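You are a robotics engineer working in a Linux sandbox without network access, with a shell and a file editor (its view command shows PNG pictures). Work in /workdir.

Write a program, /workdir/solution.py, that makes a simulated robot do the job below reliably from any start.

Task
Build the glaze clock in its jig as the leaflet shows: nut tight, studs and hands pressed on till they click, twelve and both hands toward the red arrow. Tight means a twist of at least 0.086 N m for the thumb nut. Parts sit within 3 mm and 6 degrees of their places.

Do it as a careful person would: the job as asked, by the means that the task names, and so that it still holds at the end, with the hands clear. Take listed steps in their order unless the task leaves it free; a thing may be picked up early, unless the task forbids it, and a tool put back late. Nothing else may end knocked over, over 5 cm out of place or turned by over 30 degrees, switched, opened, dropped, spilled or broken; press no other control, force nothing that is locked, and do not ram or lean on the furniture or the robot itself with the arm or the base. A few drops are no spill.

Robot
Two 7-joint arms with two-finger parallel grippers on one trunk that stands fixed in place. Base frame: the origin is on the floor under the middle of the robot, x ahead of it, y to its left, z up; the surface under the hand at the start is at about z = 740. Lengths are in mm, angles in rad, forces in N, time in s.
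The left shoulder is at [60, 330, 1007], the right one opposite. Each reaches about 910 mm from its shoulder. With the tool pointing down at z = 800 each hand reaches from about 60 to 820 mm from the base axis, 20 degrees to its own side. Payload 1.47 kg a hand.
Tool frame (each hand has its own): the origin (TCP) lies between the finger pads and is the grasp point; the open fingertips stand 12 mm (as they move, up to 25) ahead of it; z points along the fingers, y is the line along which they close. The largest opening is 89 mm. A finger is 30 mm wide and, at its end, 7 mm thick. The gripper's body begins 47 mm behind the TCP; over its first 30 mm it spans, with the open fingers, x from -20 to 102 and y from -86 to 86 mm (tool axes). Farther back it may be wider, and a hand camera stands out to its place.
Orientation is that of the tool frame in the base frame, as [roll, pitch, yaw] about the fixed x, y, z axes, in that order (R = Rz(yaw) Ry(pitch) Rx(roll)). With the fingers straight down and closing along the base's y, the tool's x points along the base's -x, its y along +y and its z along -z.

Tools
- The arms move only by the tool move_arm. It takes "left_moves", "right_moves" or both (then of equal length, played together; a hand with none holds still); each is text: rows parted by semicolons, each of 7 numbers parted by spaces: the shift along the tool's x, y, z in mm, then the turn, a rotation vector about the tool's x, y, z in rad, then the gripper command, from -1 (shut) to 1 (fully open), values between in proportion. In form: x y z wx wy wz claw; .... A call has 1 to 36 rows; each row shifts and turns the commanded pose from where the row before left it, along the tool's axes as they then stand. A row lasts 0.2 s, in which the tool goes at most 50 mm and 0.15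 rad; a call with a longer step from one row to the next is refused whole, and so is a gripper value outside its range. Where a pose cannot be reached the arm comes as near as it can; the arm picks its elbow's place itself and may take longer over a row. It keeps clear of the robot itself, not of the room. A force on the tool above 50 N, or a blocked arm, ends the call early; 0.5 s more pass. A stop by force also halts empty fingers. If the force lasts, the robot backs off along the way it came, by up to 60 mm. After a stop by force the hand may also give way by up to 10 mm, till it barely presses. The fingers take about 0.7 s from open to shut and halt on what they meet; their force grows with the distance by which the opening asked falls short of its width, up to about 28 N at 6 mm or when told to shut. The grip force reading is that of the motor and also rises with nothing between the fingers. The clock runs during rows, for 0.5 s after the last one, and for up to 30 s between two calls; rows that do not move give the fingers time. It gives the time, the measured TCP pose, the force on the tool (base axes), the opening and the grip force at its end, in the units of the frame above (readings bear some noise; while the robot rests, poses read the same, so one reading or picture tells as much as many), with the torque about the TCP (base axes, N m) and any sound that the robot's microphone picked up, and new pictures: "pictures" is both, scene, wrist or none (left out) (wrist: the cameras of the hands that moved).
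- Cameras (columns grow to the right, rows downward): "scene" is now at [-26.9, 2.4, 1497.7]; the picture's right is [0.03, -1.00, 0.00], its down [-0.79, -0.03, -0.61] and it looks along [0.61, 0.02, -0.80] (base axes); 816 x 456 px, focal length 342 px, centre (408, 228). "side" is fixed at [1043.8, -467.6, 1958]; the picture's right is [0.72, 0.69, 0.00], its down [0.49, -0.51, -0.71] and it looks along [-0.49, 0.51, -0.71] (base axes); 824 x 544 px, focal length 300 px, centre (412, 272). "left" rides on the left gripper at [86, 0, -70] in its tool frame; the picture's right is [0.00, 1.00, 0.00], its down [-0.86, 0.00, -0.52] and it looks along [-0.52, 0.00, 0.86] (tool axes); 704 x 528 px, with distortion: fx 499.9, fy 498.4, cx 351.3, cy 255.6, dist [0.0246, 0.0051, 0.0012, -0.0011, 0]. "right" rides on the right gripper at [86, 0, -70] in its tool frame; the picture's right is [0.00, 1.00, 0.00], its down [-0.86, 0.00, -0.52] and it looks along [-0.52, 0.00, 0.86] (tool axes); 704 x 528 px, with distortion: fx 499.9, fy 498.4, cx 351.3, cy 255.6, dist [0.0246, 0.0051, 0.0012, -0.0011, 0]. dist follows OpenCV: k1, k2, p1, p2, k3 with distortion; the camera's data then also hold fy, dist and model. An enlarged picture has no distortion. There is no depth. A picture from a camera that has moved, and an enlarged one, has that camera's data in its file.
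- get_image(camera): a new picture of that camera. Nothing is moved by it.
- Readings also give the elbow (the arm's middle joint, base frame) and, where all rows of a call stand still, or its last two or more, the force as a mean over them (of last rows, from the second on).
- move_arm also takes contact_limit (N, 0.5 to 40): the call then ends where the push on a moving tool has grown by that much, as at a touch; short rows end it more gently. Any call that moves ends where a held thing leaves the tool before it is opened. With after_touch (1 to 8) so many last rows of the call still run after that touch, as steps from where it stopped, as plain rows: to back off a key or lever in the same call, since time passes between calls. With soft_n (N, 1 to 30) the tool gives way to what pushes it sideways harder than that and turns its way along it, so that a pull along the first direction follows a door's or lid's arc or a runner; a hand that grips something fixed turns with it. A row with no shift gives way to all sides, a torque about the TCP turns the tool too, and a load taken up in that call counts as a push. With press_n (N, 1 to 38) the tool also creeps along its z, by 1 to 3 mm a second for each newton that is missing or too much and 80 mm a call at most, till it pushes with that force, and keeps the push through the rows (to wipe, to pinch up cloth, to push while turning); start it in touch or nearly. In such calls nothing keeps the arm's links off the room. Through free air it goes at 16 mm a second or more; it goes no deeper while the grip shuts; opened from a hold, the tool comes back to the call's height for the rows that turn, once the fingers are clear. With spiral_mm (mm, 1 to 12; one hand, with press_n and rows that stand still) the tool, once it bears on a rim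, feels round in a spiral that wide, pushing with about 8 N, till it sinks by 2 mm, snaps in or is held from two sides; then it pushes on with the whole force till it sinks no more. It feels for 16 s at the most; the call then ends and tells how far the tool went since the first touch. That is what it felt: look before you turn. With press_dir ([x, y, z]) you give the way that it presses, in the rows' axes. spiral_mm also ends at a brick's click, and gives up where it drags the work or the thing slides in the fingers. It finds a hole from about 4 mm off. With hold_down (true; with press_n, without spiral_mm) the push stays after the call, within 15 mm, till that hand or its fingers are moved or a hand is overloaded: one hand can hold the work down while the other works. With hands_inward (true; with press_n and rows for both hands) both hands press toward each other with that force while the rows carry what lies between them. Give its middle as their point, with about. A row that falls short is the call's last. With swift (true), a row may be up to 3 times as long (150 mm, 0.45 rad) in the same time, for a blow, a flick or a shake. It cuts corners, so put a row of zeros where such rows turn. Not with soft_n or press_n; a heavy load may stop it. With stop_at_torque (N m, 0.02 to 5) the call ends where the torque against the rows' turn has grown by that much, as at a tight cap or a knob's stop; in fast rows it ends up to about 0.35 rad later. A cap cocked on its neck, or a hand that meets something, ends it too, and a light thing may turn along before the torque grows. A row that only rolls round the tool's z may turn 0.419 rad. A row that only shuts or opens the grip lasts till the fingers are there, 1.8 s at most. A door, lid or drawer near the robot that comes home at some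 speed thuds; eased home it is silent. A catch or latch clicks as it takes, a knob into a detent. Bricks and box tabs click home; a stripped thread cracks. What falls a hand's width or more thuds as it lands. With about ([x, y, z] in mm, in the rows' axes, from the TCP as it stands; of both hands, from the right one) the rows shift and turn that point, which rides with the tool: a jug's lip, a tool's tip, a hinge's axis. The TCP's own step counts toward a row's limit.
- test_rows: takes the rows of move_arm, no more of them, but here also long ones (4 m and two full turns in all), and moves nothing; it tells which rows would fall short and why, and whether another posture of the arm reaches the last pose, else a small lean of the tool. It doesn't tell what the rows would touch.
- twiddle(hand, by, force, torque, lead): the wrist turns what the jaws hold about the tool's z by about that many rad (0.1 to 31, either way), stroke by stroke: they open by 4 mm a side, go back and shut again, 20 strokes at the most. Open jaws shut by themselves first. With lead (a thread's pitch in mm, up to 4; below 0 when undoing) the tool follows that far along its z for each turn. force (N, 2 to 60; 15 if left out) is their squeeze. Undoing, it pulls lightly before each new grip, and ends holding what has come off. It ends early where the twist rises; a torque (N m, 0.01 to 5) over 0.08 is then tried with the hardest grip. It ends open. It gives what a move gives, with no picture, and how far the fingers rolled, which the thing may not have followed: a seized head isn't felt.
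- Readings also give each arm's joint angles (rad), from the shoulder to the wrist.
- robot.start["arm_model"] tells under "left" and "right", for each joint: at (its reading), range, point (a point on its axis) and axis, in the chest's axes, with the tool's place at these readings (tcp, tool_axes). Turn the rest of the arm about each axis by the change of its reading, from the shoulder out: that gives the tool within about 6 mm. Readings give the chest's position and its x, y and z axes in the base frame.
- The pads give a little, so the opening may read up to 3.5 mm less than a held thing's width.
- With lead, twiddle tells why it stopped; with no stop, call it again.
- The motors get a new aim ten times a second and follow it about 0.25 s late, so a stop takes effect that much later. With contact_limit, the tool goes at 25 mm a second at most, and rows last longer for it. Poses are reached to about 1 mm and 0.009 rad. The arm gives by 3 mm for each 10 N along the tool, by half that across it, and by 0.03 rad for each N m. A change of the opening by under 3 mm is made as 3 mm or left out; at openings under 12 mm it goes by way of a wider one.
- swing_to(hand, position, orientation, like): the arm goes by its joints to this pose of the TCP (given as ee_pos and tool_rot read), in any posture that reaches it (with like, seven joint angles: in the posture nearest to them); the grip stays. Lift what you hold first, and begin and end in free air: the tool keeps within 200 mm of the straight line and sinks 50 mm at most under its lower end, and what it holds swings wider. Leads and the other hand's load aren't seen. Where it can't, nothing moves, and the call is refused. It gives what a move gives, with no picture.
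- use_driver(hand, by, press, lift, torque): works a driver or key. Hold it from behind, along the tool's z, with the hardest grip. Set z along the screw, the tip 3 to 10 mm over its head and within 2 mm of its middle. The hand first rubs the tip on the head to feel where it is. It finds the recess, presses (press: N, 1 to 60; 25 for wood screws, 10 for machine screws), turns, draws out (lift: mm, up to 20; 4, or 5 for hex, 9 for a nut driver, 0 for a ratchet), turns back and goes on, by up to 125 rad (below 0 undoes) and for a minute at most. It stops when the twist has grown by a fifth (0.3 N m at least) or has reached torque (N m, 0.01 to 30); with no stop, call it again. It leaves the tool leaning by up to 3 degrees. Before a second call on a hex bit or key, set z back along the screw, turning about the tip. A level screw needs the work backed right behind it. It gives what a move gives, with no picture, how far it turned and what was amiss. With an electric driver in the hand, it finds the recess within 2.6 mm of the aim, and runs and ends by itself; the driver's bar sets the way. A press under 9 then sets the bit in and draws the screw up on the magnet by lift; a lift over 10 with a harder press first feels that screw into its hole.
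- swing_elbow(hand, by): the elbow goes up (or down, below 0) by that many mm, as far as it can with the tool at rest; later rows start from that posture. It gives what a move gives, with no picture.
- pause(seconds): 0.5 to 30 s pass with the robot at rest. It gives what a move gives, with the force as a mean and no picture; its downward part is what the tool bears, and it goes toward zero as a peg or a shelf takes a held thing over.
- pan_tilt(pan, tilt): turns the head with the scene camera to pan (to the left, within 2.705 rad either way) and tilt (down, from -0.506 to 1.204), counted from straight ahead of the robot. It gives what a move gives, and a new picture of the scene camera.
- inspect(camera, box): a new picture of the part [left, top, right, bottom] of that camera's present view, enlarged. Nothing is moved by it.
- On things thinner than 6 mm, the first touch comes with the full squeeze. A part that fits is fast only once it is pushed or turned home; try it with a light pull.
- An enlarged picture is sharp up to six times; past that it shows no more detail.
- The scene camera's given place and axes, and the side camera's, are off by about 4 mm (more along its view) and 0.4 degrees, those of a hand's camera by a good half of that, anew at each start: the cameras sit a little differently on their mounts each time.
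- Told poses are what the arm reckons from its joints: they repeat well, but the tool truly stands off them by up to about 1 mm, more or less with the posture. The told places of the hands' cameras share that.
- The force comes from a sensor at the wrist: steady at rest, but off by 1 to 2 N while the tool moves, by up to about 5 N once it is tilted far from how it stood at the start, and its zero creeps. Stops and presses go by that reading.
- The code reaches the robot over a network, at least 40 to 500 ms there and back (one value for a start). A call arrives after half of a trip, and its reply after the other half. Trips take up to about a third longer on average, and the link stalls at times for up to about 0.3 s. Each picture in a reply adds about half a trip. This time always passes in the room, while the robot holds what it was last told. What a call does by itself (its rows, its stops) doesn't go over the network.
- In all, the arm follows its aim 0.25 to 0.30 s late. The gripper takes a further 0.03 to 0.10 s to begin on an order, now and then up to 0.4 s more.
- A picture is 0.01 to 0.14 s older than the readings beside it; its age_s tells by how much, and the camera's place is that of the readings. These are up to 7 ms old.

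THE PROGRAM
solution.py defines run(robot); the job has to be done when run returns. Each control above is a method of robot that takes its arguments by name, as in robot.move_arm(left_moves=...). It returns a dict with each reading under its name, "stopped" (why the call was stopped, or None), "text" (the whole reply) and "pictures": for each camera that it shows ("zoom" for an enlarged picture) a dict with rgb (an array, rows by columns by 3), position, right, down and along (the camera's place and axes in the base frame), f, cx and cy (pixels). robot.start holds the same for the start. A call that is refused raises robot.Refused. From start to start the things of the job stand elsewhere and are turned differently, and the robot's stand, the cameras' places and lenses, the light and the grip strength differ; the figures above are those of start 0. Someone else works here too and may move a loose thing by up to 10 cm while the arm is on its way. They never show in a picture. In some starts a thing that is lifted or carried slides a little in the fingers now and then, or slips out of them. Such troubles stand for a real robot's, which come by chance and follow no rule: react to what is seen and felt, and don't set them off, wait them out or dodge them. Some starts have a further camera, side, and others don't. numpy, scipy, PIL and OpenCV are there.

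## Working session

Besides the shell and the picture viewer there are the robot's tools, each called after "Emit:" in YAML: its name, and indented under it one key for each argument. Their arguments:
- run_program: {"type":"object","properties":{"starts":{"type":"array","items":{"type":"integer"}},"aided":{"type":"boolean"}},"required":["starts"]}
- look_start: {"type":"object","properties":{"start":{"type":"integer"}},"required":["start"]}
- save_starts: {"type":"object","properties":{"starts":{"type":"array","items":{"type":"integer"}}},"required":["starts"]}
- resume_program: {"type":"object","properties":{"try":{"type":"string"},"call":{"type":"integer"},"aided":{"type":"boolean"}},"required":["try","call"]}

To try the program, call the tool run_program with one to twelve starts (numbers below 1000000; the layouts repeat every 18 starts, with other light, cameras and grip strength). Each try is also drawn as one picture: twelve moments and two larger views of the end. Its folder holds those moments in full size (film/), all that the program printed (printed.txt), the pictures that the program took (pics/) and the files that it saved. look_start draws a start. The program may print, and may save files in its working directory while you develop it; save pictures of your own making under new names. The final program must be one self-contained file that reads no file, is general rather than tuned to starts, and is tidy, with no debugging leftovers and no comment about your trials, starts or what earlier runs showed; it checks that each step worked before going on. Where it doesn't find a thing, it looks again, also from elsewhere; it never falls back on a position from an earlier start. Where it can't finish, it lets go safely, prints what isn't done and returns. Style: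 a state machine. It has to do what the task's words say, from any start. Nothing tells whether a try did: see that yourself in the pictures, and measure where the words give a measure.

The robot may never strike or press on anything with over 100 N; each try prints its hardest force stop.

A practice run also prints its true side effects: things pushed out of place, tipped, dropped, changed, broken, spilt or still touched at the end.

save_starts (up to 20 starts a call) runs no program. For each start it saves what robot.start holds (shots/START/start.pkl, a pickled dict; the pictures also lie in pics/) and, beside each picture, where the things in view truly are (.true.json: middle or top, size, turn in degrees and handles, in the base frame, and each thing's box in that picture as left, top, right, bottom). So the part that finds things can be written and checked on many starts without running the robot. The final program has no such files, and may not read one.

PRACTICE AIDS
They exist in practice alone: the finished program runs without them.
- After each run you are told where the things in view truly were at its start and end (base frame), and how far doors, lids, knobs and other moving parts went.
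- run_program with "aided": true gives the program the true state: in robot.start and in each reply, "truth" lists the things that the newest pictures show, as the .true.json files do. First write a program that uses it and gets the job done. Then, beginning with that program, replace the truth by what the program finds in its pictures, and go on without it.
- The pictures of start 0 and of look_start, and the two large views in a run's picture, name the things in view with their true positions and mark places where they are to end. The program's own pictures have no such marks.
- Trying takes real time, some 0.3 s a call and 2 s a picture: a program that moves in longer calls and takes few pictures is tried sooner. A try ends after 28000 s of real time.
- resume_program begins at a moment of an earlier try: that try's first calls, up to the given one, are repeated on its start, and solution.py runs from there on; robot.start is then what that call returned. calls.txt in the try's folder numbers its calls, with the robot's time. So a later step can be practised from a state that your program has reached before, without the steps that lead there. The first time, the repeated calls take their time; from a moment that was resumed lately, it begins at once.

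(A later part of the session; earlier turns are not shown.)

Emit:
run_program:
  starts: [123,124,125,126,127,128,129,130,131,132,133,134]

```text
start 123: the program ran to its end; ended at 1304 s after 749 calls; force stops 0; side effects: none; picture: runs/042_start123/film.png
truly, at the start (base frame, mm): clock movement middle [509.0, 153.0, 765.0], turned 96.0 degrees; clock face middle [572.0, 396.0, 750.0], turned -174.0 degrees; brass washer middle [512.0, -114.0, 759.0], turned -85.0 degrees; thumb nut middle [517.0, -160.0, 762.0], turned -85.0 degrees; hour stud middle [756.0, -282.0, 748.0], turned 128.0 degrees; hour stud middle [489.0, 62.0, 748.0], turned -100.0 degrees; hour stud middle [444.0, -79.0, 748.0], turned 9.0 degrees; hour stud middle [533.0, -310.0, 748.0], turned 43.0 degrees; hour stud middle [447.0, -269.0, 748.0], turned -173.0 degrees; hour stud middle [409.0, -184.0, 748.0], turned 131.0 degrees; hour stud middle [642.0, -397.0, 748.0], turned -26.0 degrees; hour stud middle [605.0, -35.0, 748.0], turned -54.0 degrees; hour stud middle [639.0, 142.0, 748.0], turned -133.0 degrees; hour stud middle [652.0, -70.0, 748.0], turned -115.0 degrees; hour stud middle [763.0, -194.0, 748.0], turned -97.0 degrees; hour stud middle [718.0, -79.0, 748.0], turned 151.0 degrees
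truly, at the end (base frame, mm): clock movement middle [624.0, 50.0, 777.0], turned -88.0 degrees; clock face middle [615.0, 50.0, 778.0], turned -89.0 degrees; brass washer middle [615.0, 50.0, 775.0], turned -76.0 degrees; thumb nut middle [615.0, 50.0, 780.0], turned -97.0 degrees; hour stud middle [676.0, 51.0, 779.0], turned 77.0 degrees; hour stud middle [668.0, 20.0, 779.0], turned -73.0 degrees; hour stud middle [646.0, -2.0, 779.0], turned 20.0 degrees; hour stud middle [616.0, -11.0, 779.0], turned 7.0 degrees; hour stud middle [585.0, -3.0, 779.0], turned -24.0 degrees; hour stud middle [563.0, 19.0, 779.0], turned 129.0 degrees; hour stud middle [554.0, 50.0, 779.0], turned 80.0 degrees; hour stud middle [562.0, 80.0, 779.0], turned 54.0 degrees; hour stud middle [584.0, 103.0, 779.0], turned 34.0 degrees; hour stud middle [615.0, 111.0, 779.0], turned 31.0 degrees; hour stud middle [645.0, 103.0, 779.0], turned 160.0 degrees; hour stud middle [668.0, 81.0, 779.0], turned 130.0 degrees
The clock is built.

start 124: the program ran to its end; ended at 1448 s after 748 calls; force stops 0; side effects: none; picture: runs/042_start124/film.png
truly, at the start (base frame, mm): clock movement middle [407.0, 18.0, 765.0], turned -102.0 degrees; clock face middle [469.0, 234.0, 750.0], turned 14.0 degrees; brass washer middle [472.0, -178.0, 759.0], turned -92.0 degrees; thumb nut middle [471.0, -224.0, 762.0], turned -92.0 degrees; hour stud middle [674.0, -382.0, 748.0], turned -43.0 degrees; hour stud middle [420.0, -74.0, 748.0], turned 8.0 degrees; hour stud middle [418.0, -97.0, 748.0], turned 142.0 degrees; hour stud middle [579.0, -413.0, 748.0], turned -118.0 degrees; hour stud middle [421.0, -365.0, 748.0], turned 8.0 degrees; hour stud middle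 [591.0, -84.0, 750.0], turned -96.0 degrees; hour stud middle [615.0, -85.0, 748.0], turned 101.0 degrees; hour stud middle [370.0, -61.0, 748.0], turned 147.0 degrees; hour stud middle [525.0, -138.0, 748.0], turned -111.0 degrees; hour stud middle [549.0, -104.0, 748.0], turned -142.0 degrees; hour stud middle [361.0, -251.0, 748.0], turned -69.0 degrees; hour stud middle [662.0, -130.0, 750.0], turned -167.0 degrees
truly, at the end (base frame, mm): clock movement middle [574.0, 0.0, 777.0], turned -89.0 degrees; clock face middle [565.0, -1.0, 778.0], turned -90.0 degrees; brass washer middle [565.0, 0.0, 775.0], turned -80.0 degrees; thumb nut middle [565.0, 0.0, 780.0], turned -86.0 degrees; hour stud middle [626.0, 0.0, 779.0], turned 99.0 degrees; hour stud middle [618.0, -31.0, 779.0], turned 46.0 degrees; hour stud middle [596.0, -53.0, 779.0], turned 19.0 degrees; hour stud middle [565.0, -62.0, 779.0], turned 8.0 degrees; hour stud middle [535.0, -54.0, 779.0], turned -42.0 degrees; hour stud middle [512.0, -31.0, 779.0], turned 149.0 degrees; hour stud middle [504.0, -1.0, 779.0], turned -9.0 degrees; hour stud middle [512.0, 30.0, 779.0], turned 13.0 degrees; hour stud middle [534.0, 52.0, 779.0], turned 39.0 degrees; hour stud middle [565.0, 60.0, 779.0], turned -13.0 degrees; hour stud middle [595.0, 52.0, 779.0], turned 130.0 degrees; hour stud middle [618.0, 30.0, 779.0], turned 166.0 degrees
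The clock is built.

start 125: the program ran to its end; ended at 1417 s after 766 calls; force stops 0; side effects: none; picture: runs/042_start125/film.png
truly, at the start (base frame, mm): clock movement middle [357.0, 70.0, 765.0], turned -70.0 degrees; clock face middle [437.0, 328.0, 750.0], turned -141.0 degrees; brass washer middle [425.0, -76.0, 759.0], turned -90.0 degrees; thumb nut middle [425.0, -122.0, 762.0], turned -90.0 degrees; hour stud middle [446.0, -295.0, 750.0], turned -4.0 degrees; hour stud middle [523.0, 10.0, 748.0], turned 105.0 degrees; hour stud middle [635.0, -1.0, 748.0], turned 31.0 degrees; hour stud middle [423.0, -6.0, 748.0], turned -72.0 degrees; hour stud middle [305.0, -167.0, 748.0], turned -118.0 degrees; hour stud middle [475.0, -295.0, 748.0], turned -121.0 degrees; hour stud middle [642.0, -274.0, 748.0], turned 140.0 degrees; hour stud middle [464.0, -15.0, 748.0], turned 48.0 degrees; hour stud middle [628.0, -188.0, 748.0], turned 163.0 degrees; hour stud middle [394.0, 113.0, 748.0], turned -19.0 degrees; hour stud middle [325.0, -115.0, 748.0], turned -148.0 degrees; hour stud middle [291.0, -26.0, 748.0], turned -39.0 degrees
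truly, at the end (base frame, mm): clock movement middle [524.0, 100.0, 777.0], turned -89.0 degrees; clock face middle [515.0, 99.0, 778.0], turned -90.0 degrees; brass washer middle [515.0, 100.0, 775.0], turned -102.0 degrees; thumb nut middle [515.0, 100.0, 780.0], turned -91.0 degrees; hour stud middle [576.0, 99.0, 779.0], turned -70.0 degrees; hour stud middle [567.0, 69.0, 779.0], turned 102.0 degrees; hour stud middle [545.0, 46.0, 779.0], turned 44.0 degrees; hour stud middle [514.0, 38.0, 779.0], turned 9.0 degrees; hour stud middle [484.0, 47.0, 779.0], turned -36.0 degrees; hour stud middle [462.0, 69.0, 779.0], turned 72.0 degrees; hour stud middle [454.0, 100.0, 779.0], turned -5.0 degrees; hour stud middle [462.0, 130.0, 779.0], turned 34.0 degrees; hour stud middle [485.0, 152.0, 779.0], turned 16.0 degrees; hour stud middle [515.0, 160.0, 779.0], turned -44.0 degrees; hour stud middle [546.0, 152.0, 779.0], turned 173.0 degrees; hour stud middle [568.0, 130.0, 779.0], turned 75.0 degrees
The clock is built.

start 126: the program ran to its end; ended at 1243 s after 696 calls; force stops 0; side effects: none; picture: runs/042_start126/film.png
truly, at the start (base frame, mm): clock movement middle [555.0, 107.0, 765.0], turned -121.0 degrees; clock face middle [586.0, 340.0, 750.0], turned 55.0 degrees; brass washer middle [530.0, -213.0, 759.0], turned -95.0 degrees; thumb nut middle [526.0, -259.0, 762.0], turned -95.0 degrees; hour stud middle [678.0, 97.0, 748.0], turned -52.0 degrees; hour stud middle [735.0, -367.0, 748.0], turned -39.0 degrees; hour stud middle [738.0, -327.0, 748.0], turned -161.0 degrees; hour stud middle [684.0, -369.0, 748.0], turned -144.0 degrees; hour stud middle [468.0, 98.0, 748.0], turned -19.0 degrees; hour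 stud middle [570.0, -415.0, 748.0], turned 82.0 degrees; hour stud middle [648.0, -429.0, 748.0], turned -56.0 degrees; hour stud middle [546.0, -136.0, 748.0], turned -74.0 degrees; hour stud middle [493.0, -29.0, 748.0], turned 150.0 degrees; hour stud middle [405.0, -320.0, 748.0], turned 147.0 degrees; hour stud middle [771.0, -129.0, 748.0], turned 87.0 degrees; hour stud middle [524.0, -107.0, 748.0], turned 59.0 degrees
truly, at the end (base frame, mm): clock movement middle [624.0, 0.0, 777.0], turned -89.0 degrees; clock face middle [615.0, -1.0, 778.0], turned -90.0 degrees; brass washer middle [615.0, 0.0, 775.0], turned -80.0 degrees; thumb nut middle [615.0, 0.0, 780.0], turned -85.0 degrees; hour stud middle [676.0, -1.0, 779.0], turned 83.0 degrees; hour stud middle [667.0, -31.0, 779.0], turned 54.0 degrees; hour stud middle [645.0, -54.0, 779.0], turned 35.0 degrees; hour stud middle [615.0, -62.0, 779.0], turned -8.0 degrees; hour stud middle [584.0, -54.0, 779.0], turned -38.0 degrees; hour stud middle [562.0, -31.0, 779.0], turned 133.0 degrees; hour stud middle [554.0, -1.0, 779.0], turned 86.0 degrees; hour stud middle [562.0, 30.0, 779.0], turned 46.0 degrees; hour stud middle [584.0, 52.0, 779.0], turned -100.0 degrees; hour stud middle [615.0, 60.0, 779.0], turned 5.0 degrees; hour stud middle [645.0, 52.0, 779.0], turned 139.0 degrees; hour stud middle [667.0, 30.0, 779.0], turned 97.0 degrees
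The clock is built.

start 127: the program ran to its end; ended at 1582 s after 826 calls; force stops 0; side effects: none; picture: runs/042_start127/film.png
truly, at the start (base frame, mm): clock movement middle [508.0, 308.0, 765.0], turned -69.0 degrees; clock face middle [699.0, 441.0, 750.0], turned -73.0 degrees; brass washer middle [575.0, -73.0, 759.0], turned -92.0 degrees; thumb nut middle [573.0, -119.0, 762.0], turned -92.0 degrees; hour stud middle [592.0, -35.0, 748.0], turned -36.0 degrees; hour stud middle [811.0, -116.0, 748.0], turned 131.0 degrees; hour stud middle [721.0, -362.0, 748.0], turned -49.0 degrees; hour stud middle [640.0, -258.0, 748.0], turned 96.0 degrees; hour stud middle [675.0, 0.0, 748.0], turned 47.0 degrees; hour stud middle [522.0, -97.0, 748.0], turned -45.0 degrees; hour stud middle [692.0, -300.0, 748.0], turned 14.0 degrees; hour stud middle [792.0, 102.0, 748.0], turned 50.0 degrees; hour stud middle [512.0, 60.0, 748.0], turned -96.0 degrees; hour stud middle [759.0, -295.0, 748.0], turned -82.0 degrees; hour stud middle [623.0, 193.0, 751.0], turned -69.0 degrees; hour stud middle [814.0, 95.0, 748.0], turned -164.0 degrees
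truly, at the end (base frame, mm): clock movement middle [674.0, 100.0, 777.0], turned -88.0 degrees; clock face middle [665.0, 99.0, 778.0], turned -89.0 degrees; brass washer middle [665.0, 100.0, 775.0], turned -74.0 degrees; thumb nut middle [665.0, 100.0, 780.0], turned -99.0 degrees; hour stud middle [726.0, 100.0, 779.0], turned 78.0 degrees; hour stud middle [718.0, 69.0, 779.0], turned 46.0 degrees; hour stud middle [696.0, 47.0, 779.0], turned 18.0 degrees; hour stud middle [666.0, 38.0, 779.0], turned -11.0 degrees; hour stud middle [635.0, 46.0, 779.0], turned 137.0 degrees; hour stud middle [613.0, 68.0, 779.0], turned 122.0 degrees; hour stud middle [604.0, 99.0, 779.0], turned 27.0 degrees; hour stud middle [612.0, 129.0, 779.0], turned 106.0 degrees; hour stud middle [634.0, 152.0, 779.0], turned 20.0 degrees; hour stud middle [665.0, 160.0, 779.0], turned -1.0 degrees; hour stud middle [695.0, 152.0, 779.0], turned -57.0 degrees; hour stud middle [718.0, 130.0, 779.0], turned 128.0 degrees
The clock is built.

start 128: the program ran to its end; ended at 1289 s after 727 calls; force stops 0; side effects: none; picture: runs/042_start128/film.png
truly, at the start (base frame, mm): clock movement middle [328.0, 127.0, 765.0], turned -12.0 degrees; clock face middle [506.0, 310.0, 750.0], turned 7.0 degrees; brass washer middle [353.0, -102.0, 759.0], turned -92.0 degrees; thumb nut middle [351.0, -148.0, 762.0], turned -92.0 degrees; hour stud middle [303.0, -156.0, 748.0], turned -15.0 degrees; hour stud middle [583.0, 50.0, 750.0], turned 22.0 degrees; hour stud middle [473.0, -37.0, 748.0], turned 60.0 degrees; hour stud middle [620.0, -294.0, 748.0], turned 94.0 degrees; hour stud middle [439.0, -71.0, 748.0], turned 27.0 degrees; hour stud middle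 [567.0, -234.0, 748.0], turned -124.0 degrees; hour stud middle [321.0, -38.0, 748.0], turned 4.0 degrees; hour stud middle [306.0, -183.0, 748.0], turned 39.0 degrees; hour stud middle [567.0, -78.0, 748.0], turned -141.0 degrees; hour stud middle [307.0, -371.0, 748.0], turned -86.0 degrees; hour stud middle [306.0, -80.0, 748.0], turned 91.0 degrees; hour stud middle [307.0, 34.0, 748.0], turned -110.0 degrees
truly, at the end (base frame, mm): clock movement middle [474.0, 50.0, 777.0], turned -88.0 degrees; clock face middle [464.0, 50.0, 778.0], turned -90.0 degrees; brass washer middle [465.0, 50.0, 775.0], turned -91.0 degrees; thumb nut middle [465.0, 50.0, 780.0], turned -107.0 degrees; hour stud middle [525.0, 50.0, 779.0], turned 77.0 degrees; hour stud middle [517.0, 20.0, 779.0], turned -127.0 degrees; hour stud middle [495.0, -3.0, 779.0], turned -25.0 degrees; hour stud middle [465.0, -11.0, 779.0], turned -15.0 degrees; hour stud middle [434.0, -3.0, 779.0], turned -24.0 degrees; hour stud middle [412.0, 19.0, 779.0], turned 108.0 degrees; hour stud middle [403.0, 49.0, 779.0], turned 82.0 degrees; hour stud middle [411.0, 80.0, 779.0], turned 50.0 degrees; hour stud middle [433.0, 102.0, 779.0], turned 24.0 degrees; hour stud middle [464.0, 111.0, 779.0], turned -10.0 degrees; hour stud middle [494.0, 103.0, 779.0], turned 139.0 degrees; hour stud middle [517.0, 81.0, 779.0], turned 116.0 degrees
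The clock is built.

start 129: the program ran to its end; ended at 1177 s after 671 calls; force stops 0; side effects: none; picture: runs/042_start129/film.png
truly, at the start (base frame, mm): clock movement middle [395.0, 215.0, 765.0], turned 12.0 degrees; clock face middle [582.0, 185.0, 750.0], turned -99.0 degrees; brass washer middle [475.0, -176.0, 759.0], turned -90.0 degrees; thumb nut middle [475.0, -222.0, 762.0], turned -90.0 degrees; hour stud middle [617.0, -452.0, 748.0], turned 44.0 degrees; hour stud middle [350.0, -374.0, 748.0], turned 147.0 degrees; hour stud middle [563.0, -379.0, 748.0], turned 60.0 degrees; hour stud middle [697.0, -3.0, 748.0], turned 139.0 degrees; hour stud middle [555.0, -208.0, 748.0], turned -145.0 degrees; hour stud middle [660.0, -429.0, 748.0], turned -28.0 degrees; hour stud middle [417.0, -364.0, 748.0], turned -26.0 degrees; hour stud middle [385.0, -179.0, 748.0], turned 17.0 degrees; hour stud middle [433.0, -124.0, 748.0], turned 137.0 degrees; hour stud middle [488.0, -110.0, 748.0], turned 24.0 degrees; hour stud middle [722.0, -252.0, 748.0], turned 106.0 degrees; hour stud middle [372.0, -106.0, 748.0], turned -29.0 degrees
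truly, at the end (base frame, mm): clock movement middle [574.0, 0.0, 777.0], turned -89.0 degrees; clock face middle [565.0, 0.0, 778.0], turned -89.0 degrees; brass washer middle [565.0, 0.0, 775.0], turned -78.0 degrees; thumb nut middle [565.0, 0.0, 780.0], turned -70.0 degrees; hour stud middle [626.0, 1.0, 779.0], turned 87.0 degrees; hour stud middle [619.0, -29.0, 779.0], turned 78.0 degrees; hour stud middle [597.0, -52.0, 779.0], turned 25.0 degrees; hour stud middle [566.0, -61.0, 779.0], turned -4.0 degrees; hour stud middle [536.0, -53.0, 779.0], turned -126.0 degrees; hour stud middle [513.0, -31.0, 779.0], turned 133.0 degrees; hour stud middle [504.0, -1.0, 779.0], turned 84.0 degrees; hour stud middle [512.0, 30.0, 779.0], turned 39.0 degrees; hour stud middle [534.0, 53.0, 779.0], turned 25.0 degrees; hour stud middle [565.0, 61.0, 779.0], turned 5.0 degrees; hour stud middle [595.0, 54.0, 779.0], turned 129.0 degrees; hour stud middle [618.0, 32.0, 779.0], turned 100.0 degrees
The clock is built.

start 130: the program ran to its end; ended at 1288 s after 739 calls; force stops 0; side effects: none; picture: runs/042_start130/film.png
truly, at the start (base frame, mm): clock movement middle [503.0, 33.0, 765.0], turned 4.0 degrees; clock face middle [591.0, 429.0, 750.0], turned -152.0 degrees; brass washer middle [561.0, -94.0, 759.0], turned -90.0 degrees; thumb nut middle [561.0, -140.0, 762.0], turned -90.0 degrees; hour stud middle [445.0, -109.0, 748.0], turned -112.0 degrees; hour stud middle [672.0, -340.0, 748.0], turned 45.0 degrees; hour stud middle [606.0, -278.0, 748.0], turned 110.0 degrees; hour stud middle [794.0, 45.0, 748.0], turned -123.0 degrees; hour stud middle [494.0, -59.0, 748.0], turned -63.0 degrees; hour stud middle [664.0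, -87.0, 750.0], turned 163.0 degrees; hour stud middle [625.0, -3.0, 748.0], turned 58.0 degrees; hour stud middle [768.0, -54.0, 748.0], turned -152.0 degrees; hour stud middle [602.0, 227.0, 748.0], turned 162.0 degrees; hour stud middle [785.0, -172.0, 748.0], turned -155.0 degrees; hour stud middle [818.0, -217.0, 748.0], turned 91.0 degrees; hour stud middle [708.0, -2.0, 748.0], turned 11.0 degrees
truly, at the end (base frame, mm): clock movement middle [674.0, 100.0, 777.0], turned -88.0 degrees; clock face middle [665.0, 99.0, 778.0], turned -89.0 degrees; brass washer middle [665.0, 100.0, 775.0], turned -72.0 degrees; thumb nut middle [665.0, 100.0, 780.0], turned -76.0 degrees; hour stud middle [726.0, 100.0, 779.0], turned 84.0 degrees; hour stud middle [718.0, 69.0, 779.0], turned 47.0 degrees; hour stud middle [696.0, 47.0, 779.0], turned 25.0 degrees; hour stud middle [666.0, 38.0, 779.0], turned 151.0 degrees; hour stud middle [635.0, 46.0, 779.0], turned 157.0 degrees; hour stud middle [613.0, 68.0, 779.0], turned -49.0 degrees; hour stud middle [604.0, 99.0, 779.0], turned 87.0 degrees; hour stud middle [612.0, 129.0, 779.0], turned 30.0 degrees; hour stud middle [634.0, 152.0, 779.0], turned 17.0 degrees; hour stud middle [665.0, 160.0, 779.0], turned 26.0 degrees; hour stud middle [695.0, 152.0, 779.0], turned 142.0 degrees; hour stud middle [718.0, 130.0, 779.0], turned -46.0 degrees
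The clock is built.

start 131: the program ran to its end; ended at 1530 s after 719 calls; force stops 0; side effects: none; picture: runs/042_start131/film.png
truly, at the start (base frame, mm): clock movement middle [450.0, -47.0, 765.0], turned -120.0 degrees; clock face middle [613.0, 150.0, 750.0], turned -175.0 degrees; brass washer middle [525.0, -226.0, 759.0], turned -90.0 degrees; thumb nut middle [525.0, -272.0, 762.0], turned -90.0 degrees; hour stud middle [622.0, -454.0, 748.0], turned -109.0 degrees; hour stud middle [606.0, -281.0, 748.0], turned 82.0 degrees; hour stud middle [447.0, -99.0, 748.0], turned 64.0 degrees; hour stud middle [459.0, -319.0, 748.0], turned -26.0 degrees; hour stud middle [737.0, -66.0, 748.0], turned 175.0 degrees; hour stud middle [551.0, -418.0, 748.0], turned 97.0 degrees; hour stud middle [614.0, -149.0, 748.0], turned 154.0 degrees; hour stud middle [467.0, -204.0, 748.0], turned 31.0 degrees; hour stud middle [437.0, 40.0, 748.0], turned 162.0 degrees; hour stud middle [450.0, -232.0, 748.0], turned 99.0 degrees; hour stud middle [725.0, -178.0, 748.0], turned -158.0 degrees; hour stud middle [454.0, -263.0, 748.0], turned -23.0 degrees
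truly, at the end (base frame, mm): clock movement middle [624.0, -50.0, 777.0], turned -89.0 degrees; clock face middle [614.0, -50.0, 778.0], turned -90.0 degrees; brass washer middle [615.0, -50.0, 775.0], turned -76.0 degrees; thumb nut middle [615.0, -50.0, 780.0], turned -81.0 degrees; hour stud middle [675.0, -50.0, 779.0], turned -96.0 degrees; hour stud middle [667.0, -80.0, 779.0], turned 52.0 degrees; hour stud middle [614.0, -111.0, 779.0], turned 8.0 degrees; hour stud middle [562.0, -80.0, 779.0], turned -67.0 degrees; hour stud middle [614.0, 11.0, 779.0], turned -12.0 degrees; hour stud middle [645.0, 3.0, 779.0], turned -59.0 degrees; hour stud middle [667.0, -19.0, 779.0], turned -83.0 degrees; hour hand middle [629.0, -50.0, 790.0], turned -90.0 degrees; minute hand middle [637.0, -50.0, 800.0], turned -90.0 degrees; fittings board middle [545.0, -295.0, 751.0], turned -90.0 degrees
The clock is built.

start 132: the program ran to its end; ended at 1162 s after 665 calls; force stops 0; side effects: none; picture: runs/042_start132/film.png
truly, at the start (base frame, mm): clock movement middle [301.0, 191.0, 765.0], turned 142.0 degrees; clock face middle [453.0, 262.0, 750.0], turned -178.0 degrees; brass washer middle [389.0, -135.0, 759.0], turned -88.0 degrees; thumb nut middle [390.0, -181.0, 762.0], turned -88.0 degrees; hour stud middle [282.0, 53.0, 748.0], turned 162.0 degrees; hour stud middle [246.0, -99.0, 748.0], turned 82.0 degrees; hour stud middle [344.0, -199.0, 748.0], turned -45.0 degrees; hour stud middle [624.0, 43.0, 748.0], turned -53.0 degrees; hour stud middle [358.0, -125.0, 748.0], turned 46.0 degrees; hour stud middle [305.0, -25.0, 748.0], turned 41.0 degrees; hour stud middle [560.0, -396.0, 748.0], turned 14.0 degrees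; hour stud middle [533.0, -333.0, 748.0], turned -90.0 degrees; hour stud middle [328.0, 67.0, 749.0], turned 163.0 degrees; hour stud middle [441.0, -371.0, 748.0], turned -167.0 degrees; hour stud middle [572.0, -43.0, 748.0], turned -67.0 degrees; hour stud middle [403.0, -82.0, 748.0], turned -31.0 degrees
truly, at the end (base frame, mm): clock movement middle [474.0, 50.0, 777.0], turned -89.0 degrees; clock face middle [464.0, 50.0, 778.0], turned -90.0 degrees; brass washer middle [465.0, 50.0, 775.0], turned -57.0 degrees; thumb nut middle [465.0, 50.0, 780.0], turned -86.0 degrees; hour stud middle [525.0, 49.0, 779.0], turned 100.0 degrees; hour stud middle [517.0, 19.0, 779.0], turned 69.0 degrees; hour stud middle [494.0, -4.0, 779.0], turned 38.0 degrees; hour stud middle [464.0, -11.0, 779.0], turned -6.0 degrees; hour stud middle [433.0, -3.0, 779.0], turned -22.0 degrees; hour stud middle [411.0, 19.0, 779.0], turned 123.0 degrees; hour stud middle [403.0, 50.0, 779.0], turned 84.0 degrees; hour stud middle [412.0, 80.0, 779.0], turned 50.0 degrees; hour stud middle [434.0, 103.0, 779.0], turned 70.0 degrees; hour stud middle [465.0, 111.0, 779.0], turned 14.0 degrees; hour stud middle [495.0, 102.0, 779.0], turned -179.0 degrees; hour stud middle [517.0, 80.0, 779.0], turned 96.0 degrees
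The clock is built.

start 133: the program ran to its end; ended at 1372 s after 713 calls; force stops 0; side effects: none; picture: runs/042_start133/film.png
truly, at the start (base frame, mm): clock movement middle [419.0, 205.0, 765.0], turned -30.0 degrees; clock face middle [569.0, 314.0, 750.0], turned -2.0 degrees; brass washer middle [398.0, -156.0, 759.0], turned -90.0 degrees; thumb nut middle [398.0, -202.0, 762.0], turned -90.0 degrees; hour stud middle [366.0, 9.0, 748.0], turned 10.0 degrees; hour stud middle [592.0, -35.0, 750.0], turned 97.0 degrees; hour stud middle [353.0, -320.0, 748.0], turned 20.0 degrees; hour stud middle [462.0, -55.0, 748.0], turned -137.0 degrees; hour stud middle [383.0, 119.0, 748.0], turned 171.0 degrees; hour stud middle [348.0, -93.0, 748.0], turned -71.0 degrees; hour stud middle [646.0, -364.0, 748.0], turned -36.0 degrees; hour stud middle [649.0, -59.0, 748.0], turned -6.0 degrees; hour stud middle [311.0, 143.0, 748.0], turned 97.0 degrees; hour stud middle [349.0, -216.0, 748.0], turned 41.0 degrees; hour stud middle [421.0, -35.0, 749.0], turned -115.0 degrees; hour stud middle [410.0, -120.0, 748.0], turned 140.0 degrees
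truly, at the end (base frame, mm): clock movement middle [524.0, 50.0, 777.0], turned -89.0 degrees; clock face middle [515.0, 50.0, 778.0], turned -91.0 degrees; brass washer middle [515.0, 50.0, 775.0], turned -86.0 degrees; thumb nut middle [515.0, 50.0, 780.0], turned -82.0 degrees; hour stud middle [576.0, 49.0, 779.0], turned 81.0 degrees; hour stud middle [567.0, 19.0, 779.0], turned 53.0 degrees; hour stud middle [544.0, -3.0, 779.0], turned 18.0 degrees; hour stud middle [514.0, -11.0, 779.0], turned -12.0 degrees; hour stud middle [483.0, -3.0, 779.0], turned -43.0 degrees; hour stud middle [461.0, 20.0, 779.0], turned 112.0 degrees; hour stud middle [454.0, 51.0, 779.0], turned 100.0 degrees; hour stud middle [462.0, 81.0, 779.0], turned 61.0 degrees; hour stud middle [485.0, 103.0, 779.0], turned 34.0 degrees; hour stud middle [515.0, 111.0, 779.0], turned -11.0 degrees; hour stud middle [546.0, 102.0, 779.0], turned -15.0 degrees; hour stud middle [568.0, 80.0, 779.0], turned 164.0 degrees
The clock is built.

start 134: the program ran to its end; ended at 1335 s after 705 calls; force stops 0; side effects: none; picture: runs/042_start134/film.png
truly, at the start (base frame, mm): clock movement middle [498.0, 242.0, 765.0], turned -23.0 degrees; clock face middle [668.0, 399.0, 750.0], turned -155.0 degrees; brass washer middle [541.0, -61.0, 759.0], turned -88.0 degrees; thumb nut middle [543.0, -107.0, 762.0], turned -88.0 degrees; hour stud middle [585.0, -21.0, 748.0], turned 146.0 degrees; hour stud middle [496.0, -46.0, 748.0], turned -2.0 degrees; hour stud middle [447.0, -122.0, 748.0], turned 89.0 degrees; hour stud middle [521.0, -352.0, 748.0], turned 133.0 degrees; hour stud middle [508.0, 38.0, 748.0], turned 8.0 degrees; hour stud middle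 [796.0, 107.0, 748.0], turned 146.0 degrees; hour stud middle [783.0, -127.0, 748.0], turned -107.0 degrees; hour stud middle [717.0, -327.0, 748.0], turned -35.0 degrees; hour stud middle [624.0, -140.0, 750.0], turned 157.0 degrees; hour stud middle [811.0, -276.0, 748.0], turned 143.0 degrees; hour stud middle [777.0, -250.0, 748.0], turned -45.0 degrees; hour stud middle [617.0, -62.0, 748.0], turned 111.0 degrees
truly, at the end (base frame, mm): clock movement middle [674.0, 100.0, 777.0], turned -89.0 degrees; clock face middle [664.0, 99.0, 778.0], turned -91.0 degrees; brass washer middle [665.0, 99.0, 775.0], turned -68.0 degrees; thumb nut middle [665.0, 99.0, 780.0], turned -76.0 degrees; hour stud middle [725.0, 97.0, 779.0], turned 95.0 degrees; hour stud middle [716.0, 67.0, 779.0], turned 62.0 degrees; hour stud middle [694.0, 45.0, 779.0], turned 42.0 degrees; hour stud middle [663.0, 38.0, 779.0], turned 5.0 degrees; hour stud middle [633.0, 47.0, 779.0], turned 158.0 degrees; hour stud middle [611.0, 69.0, 779.0], turned 90.0 degrees; hour stud middle [603.0, 100.0, 779.0], turned -127.0 degrees; hour stud middle [612.0, 130.0, 779.0], turned 45.0 degrees; hour stud middle [635.0, 152.0, 779.0], turned 71.0 degrees; hour stud middle [666.0, 160.0, 779.0], turned -43.0 degrees; hour stud middle [696.0, 151.0, 779.0], turned -151.0 degrees; hour stud middle [718.0, 128.0, 779.0], turned 179.0 degrees
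The clock is built.
```

```bash
cd /workdir && ls runs/042_start123 runs/042_start123/film && ls runs/042_start123/pics | tail -8 && cat dev/mont.py && tail -25 runs/042_start123/calls.txt | cut -c1-260
```

```text
runs/042_start123:
calls.txt
film
film.png
pics
printed.txt
solution.py

runs/042_start123/film:
00_0s.png
01_36s.png
02_74s.png
03_120s.png
04_175s.png
05_253s.png
06_420s.png
07_581s.png
08_802s.png
09_988s.png
10_1155s.png
11_1304s.png
781_right.json
781_right.png
787_right.json
787_right.png
799_right.json
799_right.png
802_left.json
802_left.png
import sys
from PIL import Image
out, cols = sys.argv[1], int(sys.argv[2]); sc=float(sys.argv[3])
ims=[Image.open(f).convert('RGB') for f in sys.argv[4:]]
ims=[i.resize((int(i.width*sc),int(i.height*sc)),Image.LANCZOS) for i in ims]
w=max(i.width for i in ims); h=max(i.height for i in ims)
W=Image.new('RGB',(w*cols,h*((len(ims)+cols-1)//cols)))
for j,i in enumerate(ims): W.paste(i,((j%cols)*w,(j//cols)*h))
W.save(out)
725 1266.7 s move_arm
726 1266.8 s get_image
727 1269.0 s move_arm
728 1269.1 s get_image
729 1270.3 s move_arm
730 1271.1 s move_arm
731 1273.1 s move_arm
732 1274.1 s move_arm
733 1279.9 s move_arm
734 1279.9 s get_image
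735 1281.2 s move_arm
736 1283.0 s move_arm
737 1284.1 s move_arm
738 1285.3 s move_arm
739 1286.5 s move_arm
740 1287.9 s move_arm
741 1289.5 s move_arm
742 1291.1 s move_arm
743 1291.9 s move_arm
744 1292.7 s move_arm
745 1292.8 s get_image
746 1296.9 s move_arm
747 1300.7 s move_arm
748 1300.8 s get_image
749 1304.0 s move_arm
```

View /workdir/runs/042_start131/film.png

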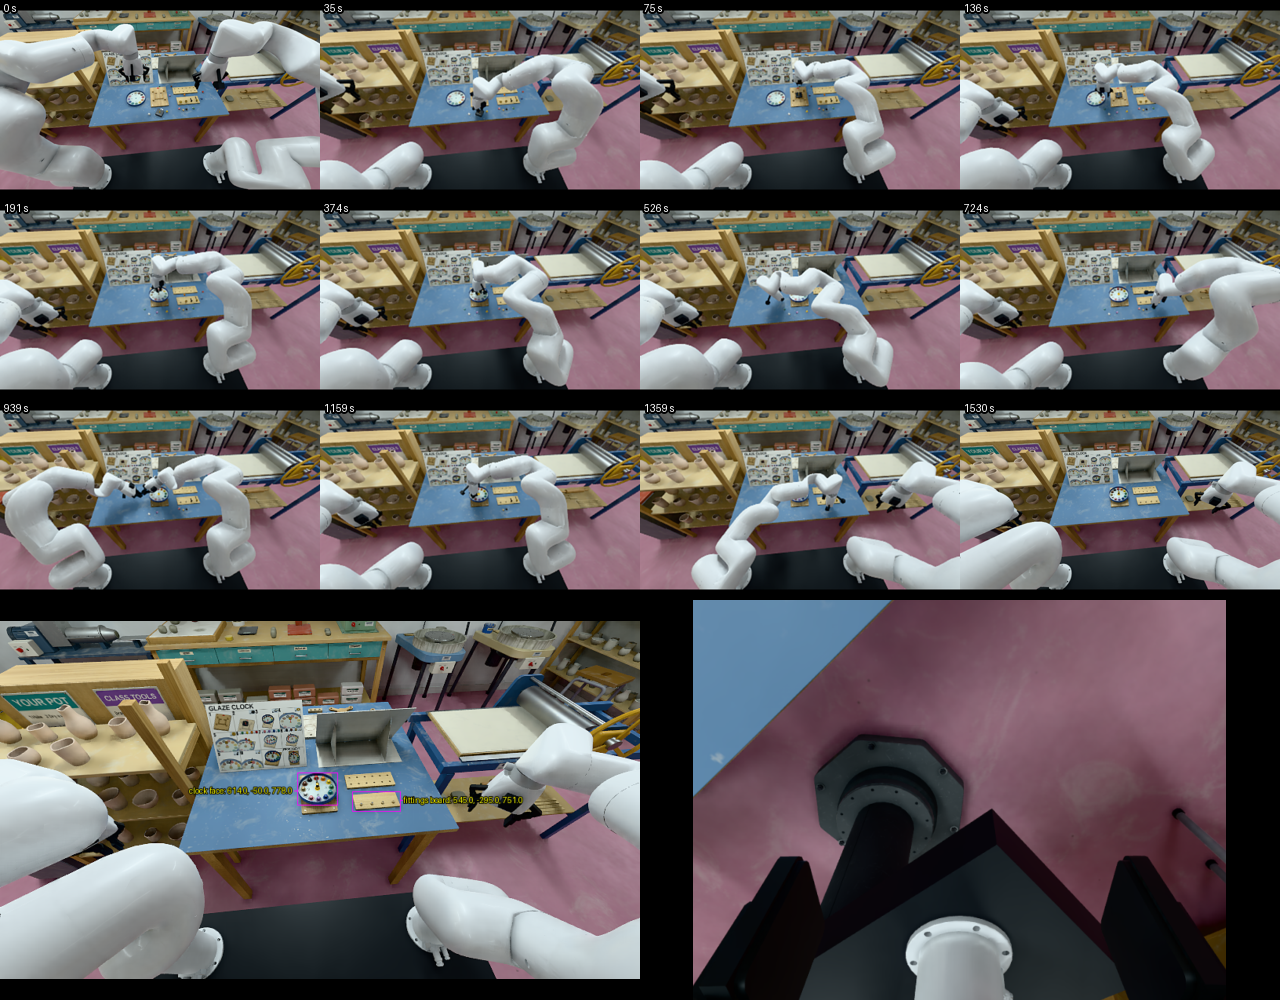

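```bash
cd /workdir && for s in $(seq 123 134); do echo "$s: $(ls runs/042_start$s/pics | grep png | sort -n | tail -3 | tr '\n' ' ')"; cat runs/042_start$s/printed.txt; done; F=""; for s in $(seq 123 134); do F="$F runs/042_start$s/pics/$(ls runs/042_start$s/pics | grep png | sort -n | tail -1)"; done; python dev/mont.py view/end042.png 4 0.62 $F; cut -d' ' -f4- runs/042_start1*/calls.txt | sort | uniq -c | sort -rn | head -20
```

```text
123: 787_right.png 799_right.png 802_left.png 
The clock is built.
124: 785_right.png 795_right.png 800_left.png 
The clock is built.
125: 805_right.png 814_right.png 819_left.png 
The clock is built.
126: 729_right.png 738_right.png 746_left.png 
The clock is built.
127: 867_right.png 877_right.png 884_left.png 
The clock is built.
128: 760_right.png 770_right.png 777_left.png 
The clock is built.
129: 705_right.png 714_right.png 719_left.png 
The clock is built.
130: 779_right.png 788_right.png 793_left.png 
The clock is built.
131: 759_right.png 769_right.png 773_right.png 
The clock is built.
132: 699_right.png 708_right.png 713_left.png 
The clock is built.
133: 750_right.png 760_right.png 767_left.png 
The clock is built.
134: 743_left.png 752_left.png 755_left.png 
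The clock is built.
   7145 move_arm
   1325 get_image
    105 swing_to
     72 inspect
     47 twiddle
     30 swing_elbow
```

View /workdir/view/end042.png

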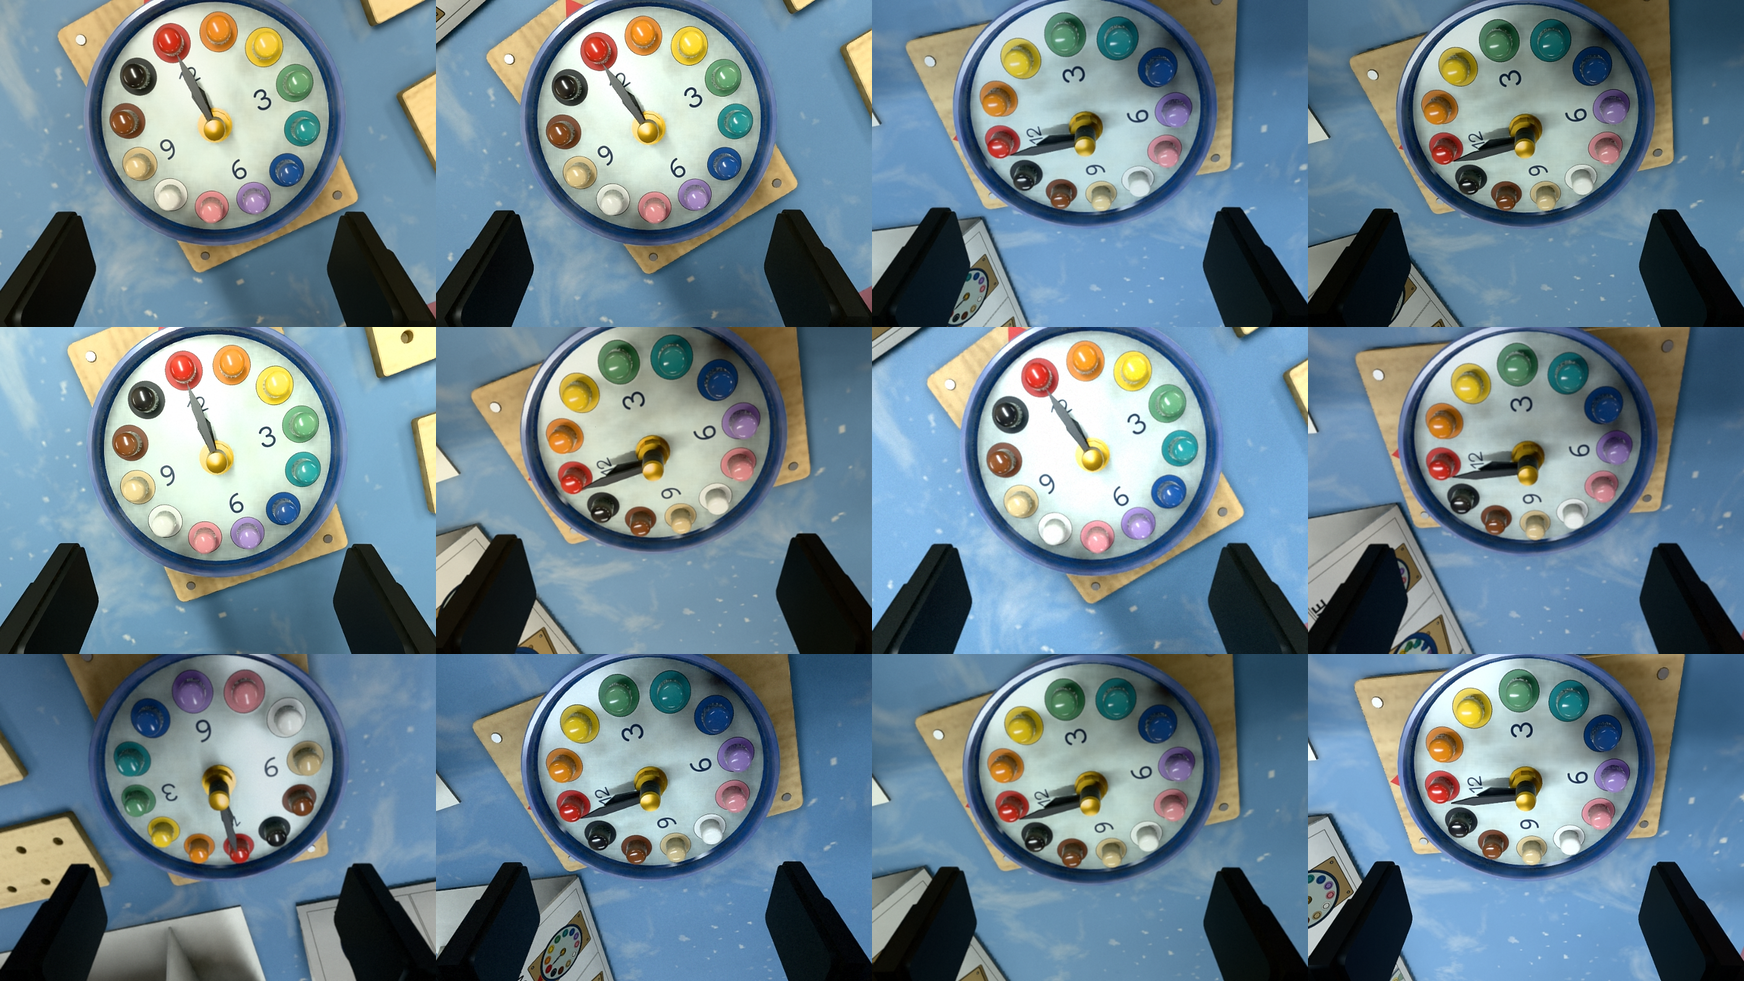

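```bash
cd /workdir && cat runs/042_start134/pics/755_left.json; echo; grep -n "^def \|^class \|    def " solution.py | sed -n 1,260p | cut -c1-110 | grep -i "hand\|check\|verify\|twid\|nut\|tight\|project\|view\|camera"
```

```text
{"position": [655.3, 3.0, 974.4], "right": [-0.9952, 0.0977, -0.0002], "down": [0.0835, 0.8512, 0.5182], "along": [0.0509, 0.5157, -0.8553], "f": 499.9, "cx": 351.3, "cy": 255.6, "fy": 498.4, "dist": [0.0246, 0.0051, 0.0012, -0.0011, 0], "model": "radial", "age_s": 0.041}
181:def told_camera(picture):
186:class View:
189:    def __init__(self, picture, camera=None, gain=1.0):
201:    def project(self, points):
321:def outline_pixels(view, frame, outline):
329:def find_edges(view, pixels, normals, reach):
360:def edge_equations(view, frame, outline, reach, free, axes):
376:def fit_outline(views, frame, outline, spread, reaches, tolerance=0.3, axes=None):
484:    def __init__(self, views, low, high, z, cell):
499:    def around(cls, views, centre, half, cell=1.0):
604:def hand_points(opening, fine=True):
753:    def spot(self, views, low, high, floor, allowed):
758:    def fit_resting(self, view, frame):
773:    def measure(self, view, frame):
807:    def spot(self, views, low, high, floor, allowed):
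813:    def poses_from_blots(view, layers):
827:    def fit_anyhow(self, view, guesses=()):
842:    def see(self, view):
869:def fit_shaft(view, frame, lowest):
887:def resting_stud(view, middle, yaw, tilt, floor):
897:    def __init__(self, view, middle, colour):
943:    def fit_seated(self, view, seat):
946:    def fit(self, view, middle, floor):
1048:    def spot(self, views, low, high, floor, allowed):
1061:    def fit_resting(self, view, found, floor):
1076:    def shows_mouth(self, view, frame):
1083:    def measure(self, view, frame):
1089:    def fit_seated(self, view, seat):
1251:    def spot_studs(self, views, low, high, floor):
1259:    def take_stock(self, views):
1274:    def map_leaflets(self, views):
1278:    def see_studs(self, view, centre, half, floor=None, wanted=None):
1294:    def measure_fitting(self, view, part, frame):
1305:    def see_on_shaft(self, view, part):
1309:    def see_on(self, floor, view, part, centre, half):
1316:    def see(self, view, part, centre, half):
1381:    def fit(self, view, tool):
1676:    def view(self, calibrating=False):
1695:def scene_tiles(view, low, high, columns, rows):
1817:    def scene_view(self, box=None):
1853:    def correct(self, views, told_jig):
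1867:    def measure_jig(self, view):
1873:    def measure_face(self, view, mounted):
2023:class Handlers(Crew):
2089:    def check_load(arm):
```

```bash
cd /workdir && grep -n "twiddle" solution.py; grep -n "^class \|^def \|    def " solution.py | sed -n '/^2023/,$p' | cut -c1-100
```

```text
2636:            reply = arm.call("twiddle", hand=arm.side, by=2 * math.tau, force=15, torque=NUT_TORQUE,
2023:class Handlers(Crew):
2026:    def room(self, tool, opening, without=(), heights=(0, 6, 14, 30, 50), up=Z):
2032:    def best_grip(self, part, grips):
2053:    def shut_on(self, part, grip):
2084:    def take(self, part, grip):
2089:    def check_load(arm):
2093:    def show_load(self, arm, seat, height):
2120:    def lower(self, arm, seat, height):
2128:        def left():
2148:    def let_go(self, arm, gap):
2155:    def lay_down(self, arm, tool, height, gap):
2161:    def nudge(self, part):
2189:    def free_spots(self, near, picker):
2204:    def lay_aside(self, arm, picker):
2210:        def awkwardness(pitch):
2250:class State(Enum):
2277:class Placing:
2286:class Job:
2289:    def __init__(self, robot):
2303:    def run(self):
2318:    def report(self):
2329:    def prepare(self):
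2334:    def survey(self):
2361:    def next_part(self):
2381:    def heed_pops(self):
2393:    def in_the_way(self, part):
2403:    def locate(self):
2436:    def search(self):
2464:    def take_large_part(self):
2479:    def take_fitting(self):
2496:    def stud_grip(self, stud):
2505:    def take_stud(self):
2526:    def nudge(self):
2531:    def stud_stance(self):
2548:    def hand_over(self):
2583:    def set_on(self):
2606:    def leave_on_seat(self, fast):
2612:    def turn_face(self):
2624:    def tighten_nut(self):
2645:    def press_home(self):
2652:    def push_home(self):
2674:    def checking(self):
2678:    def accept(self, frame):
2683:    def reject(self):
2688:    def check_movement(self):
2698:    def check_face(self):
2710:    def check_part(self):
2732:    def inspect(self):
2742:    def recover(self):
2775:    def put_down(self):
2785:    def finish(self):
2791:def run(robot):
```

```bash
cd /workdir && sed -n 186,225p solution.py
```

```text
class View:
    """A picture with its camera, its white balance, and the solids known to hide parts of it."""

    def __init__(self, picture, camera=None, gain=1.0):
        self.rgb = np.ascontiguousarray(picture["rgb"], np.uint8)
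        self.smooth = cv2.GaussianBlur(self.rgb.astype(np.float32), (0, 0), 1.0)
        self.camera = told_camera(picture) if camera is None else camera
        self.gain = gain
        self.focal = np.array([picture["f"], picture.get("fy", picture["f"])], float)
        self.centre = np.array([picture["cx"], picture["cy"]], float)
        self.lens = np.array(picture.get("dist", np.zeros(5)), float)
        self.size = np.array(self.rgb.shape[1::-1])
        self.clear = np.zeros(self.rgb.shape[:2], np.uint8)
        self.clear[3:-3, 3:-3] = 1

    def project(self, points):
        local = apply(inverse(self.camera), points)
        plane = np.clip(local[..., :2] / np.maximum(local[..., 2:], 1.0), -4, 4)
        return self._bend(plane) * self.focal + self.centre

    def _bend(self, plane):
        if not self.lens.any():
            return plane
        k1, k2, p1, p2, k3 = self.lens
        x, y = plane[..., 0], plane[..., 1]
        r2 = x * x + y * y
        gain = 1 + r2 * (k1 + r2 * (k2 + r2 * k3))
        return np.stack([x * gain + 2 * p1 * x * y + p2 * (r2 + 2 * x * x),
                         y * gain + p1 * (r2 + 2 * y * y) + 2 * p2 * x * y], -1)

    def ray(self, pixels):
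        bent = (np.asarray(pixels, float) - self.centre) / self.focal
        plane = bent
        for _ in range(4):
            plane = plane + bent - self._bend(plane)
        return np.concatenate([plane, np.ones_like(plane[..., :1])], -1) @ self.camera[:3, :3].T

    def poses_from(self, points, pixels):
        """The poses of a thing that bring these three points of it to these pixels."""
        rays = self.ray(pixels) @ self.camera[:3, :3]
```

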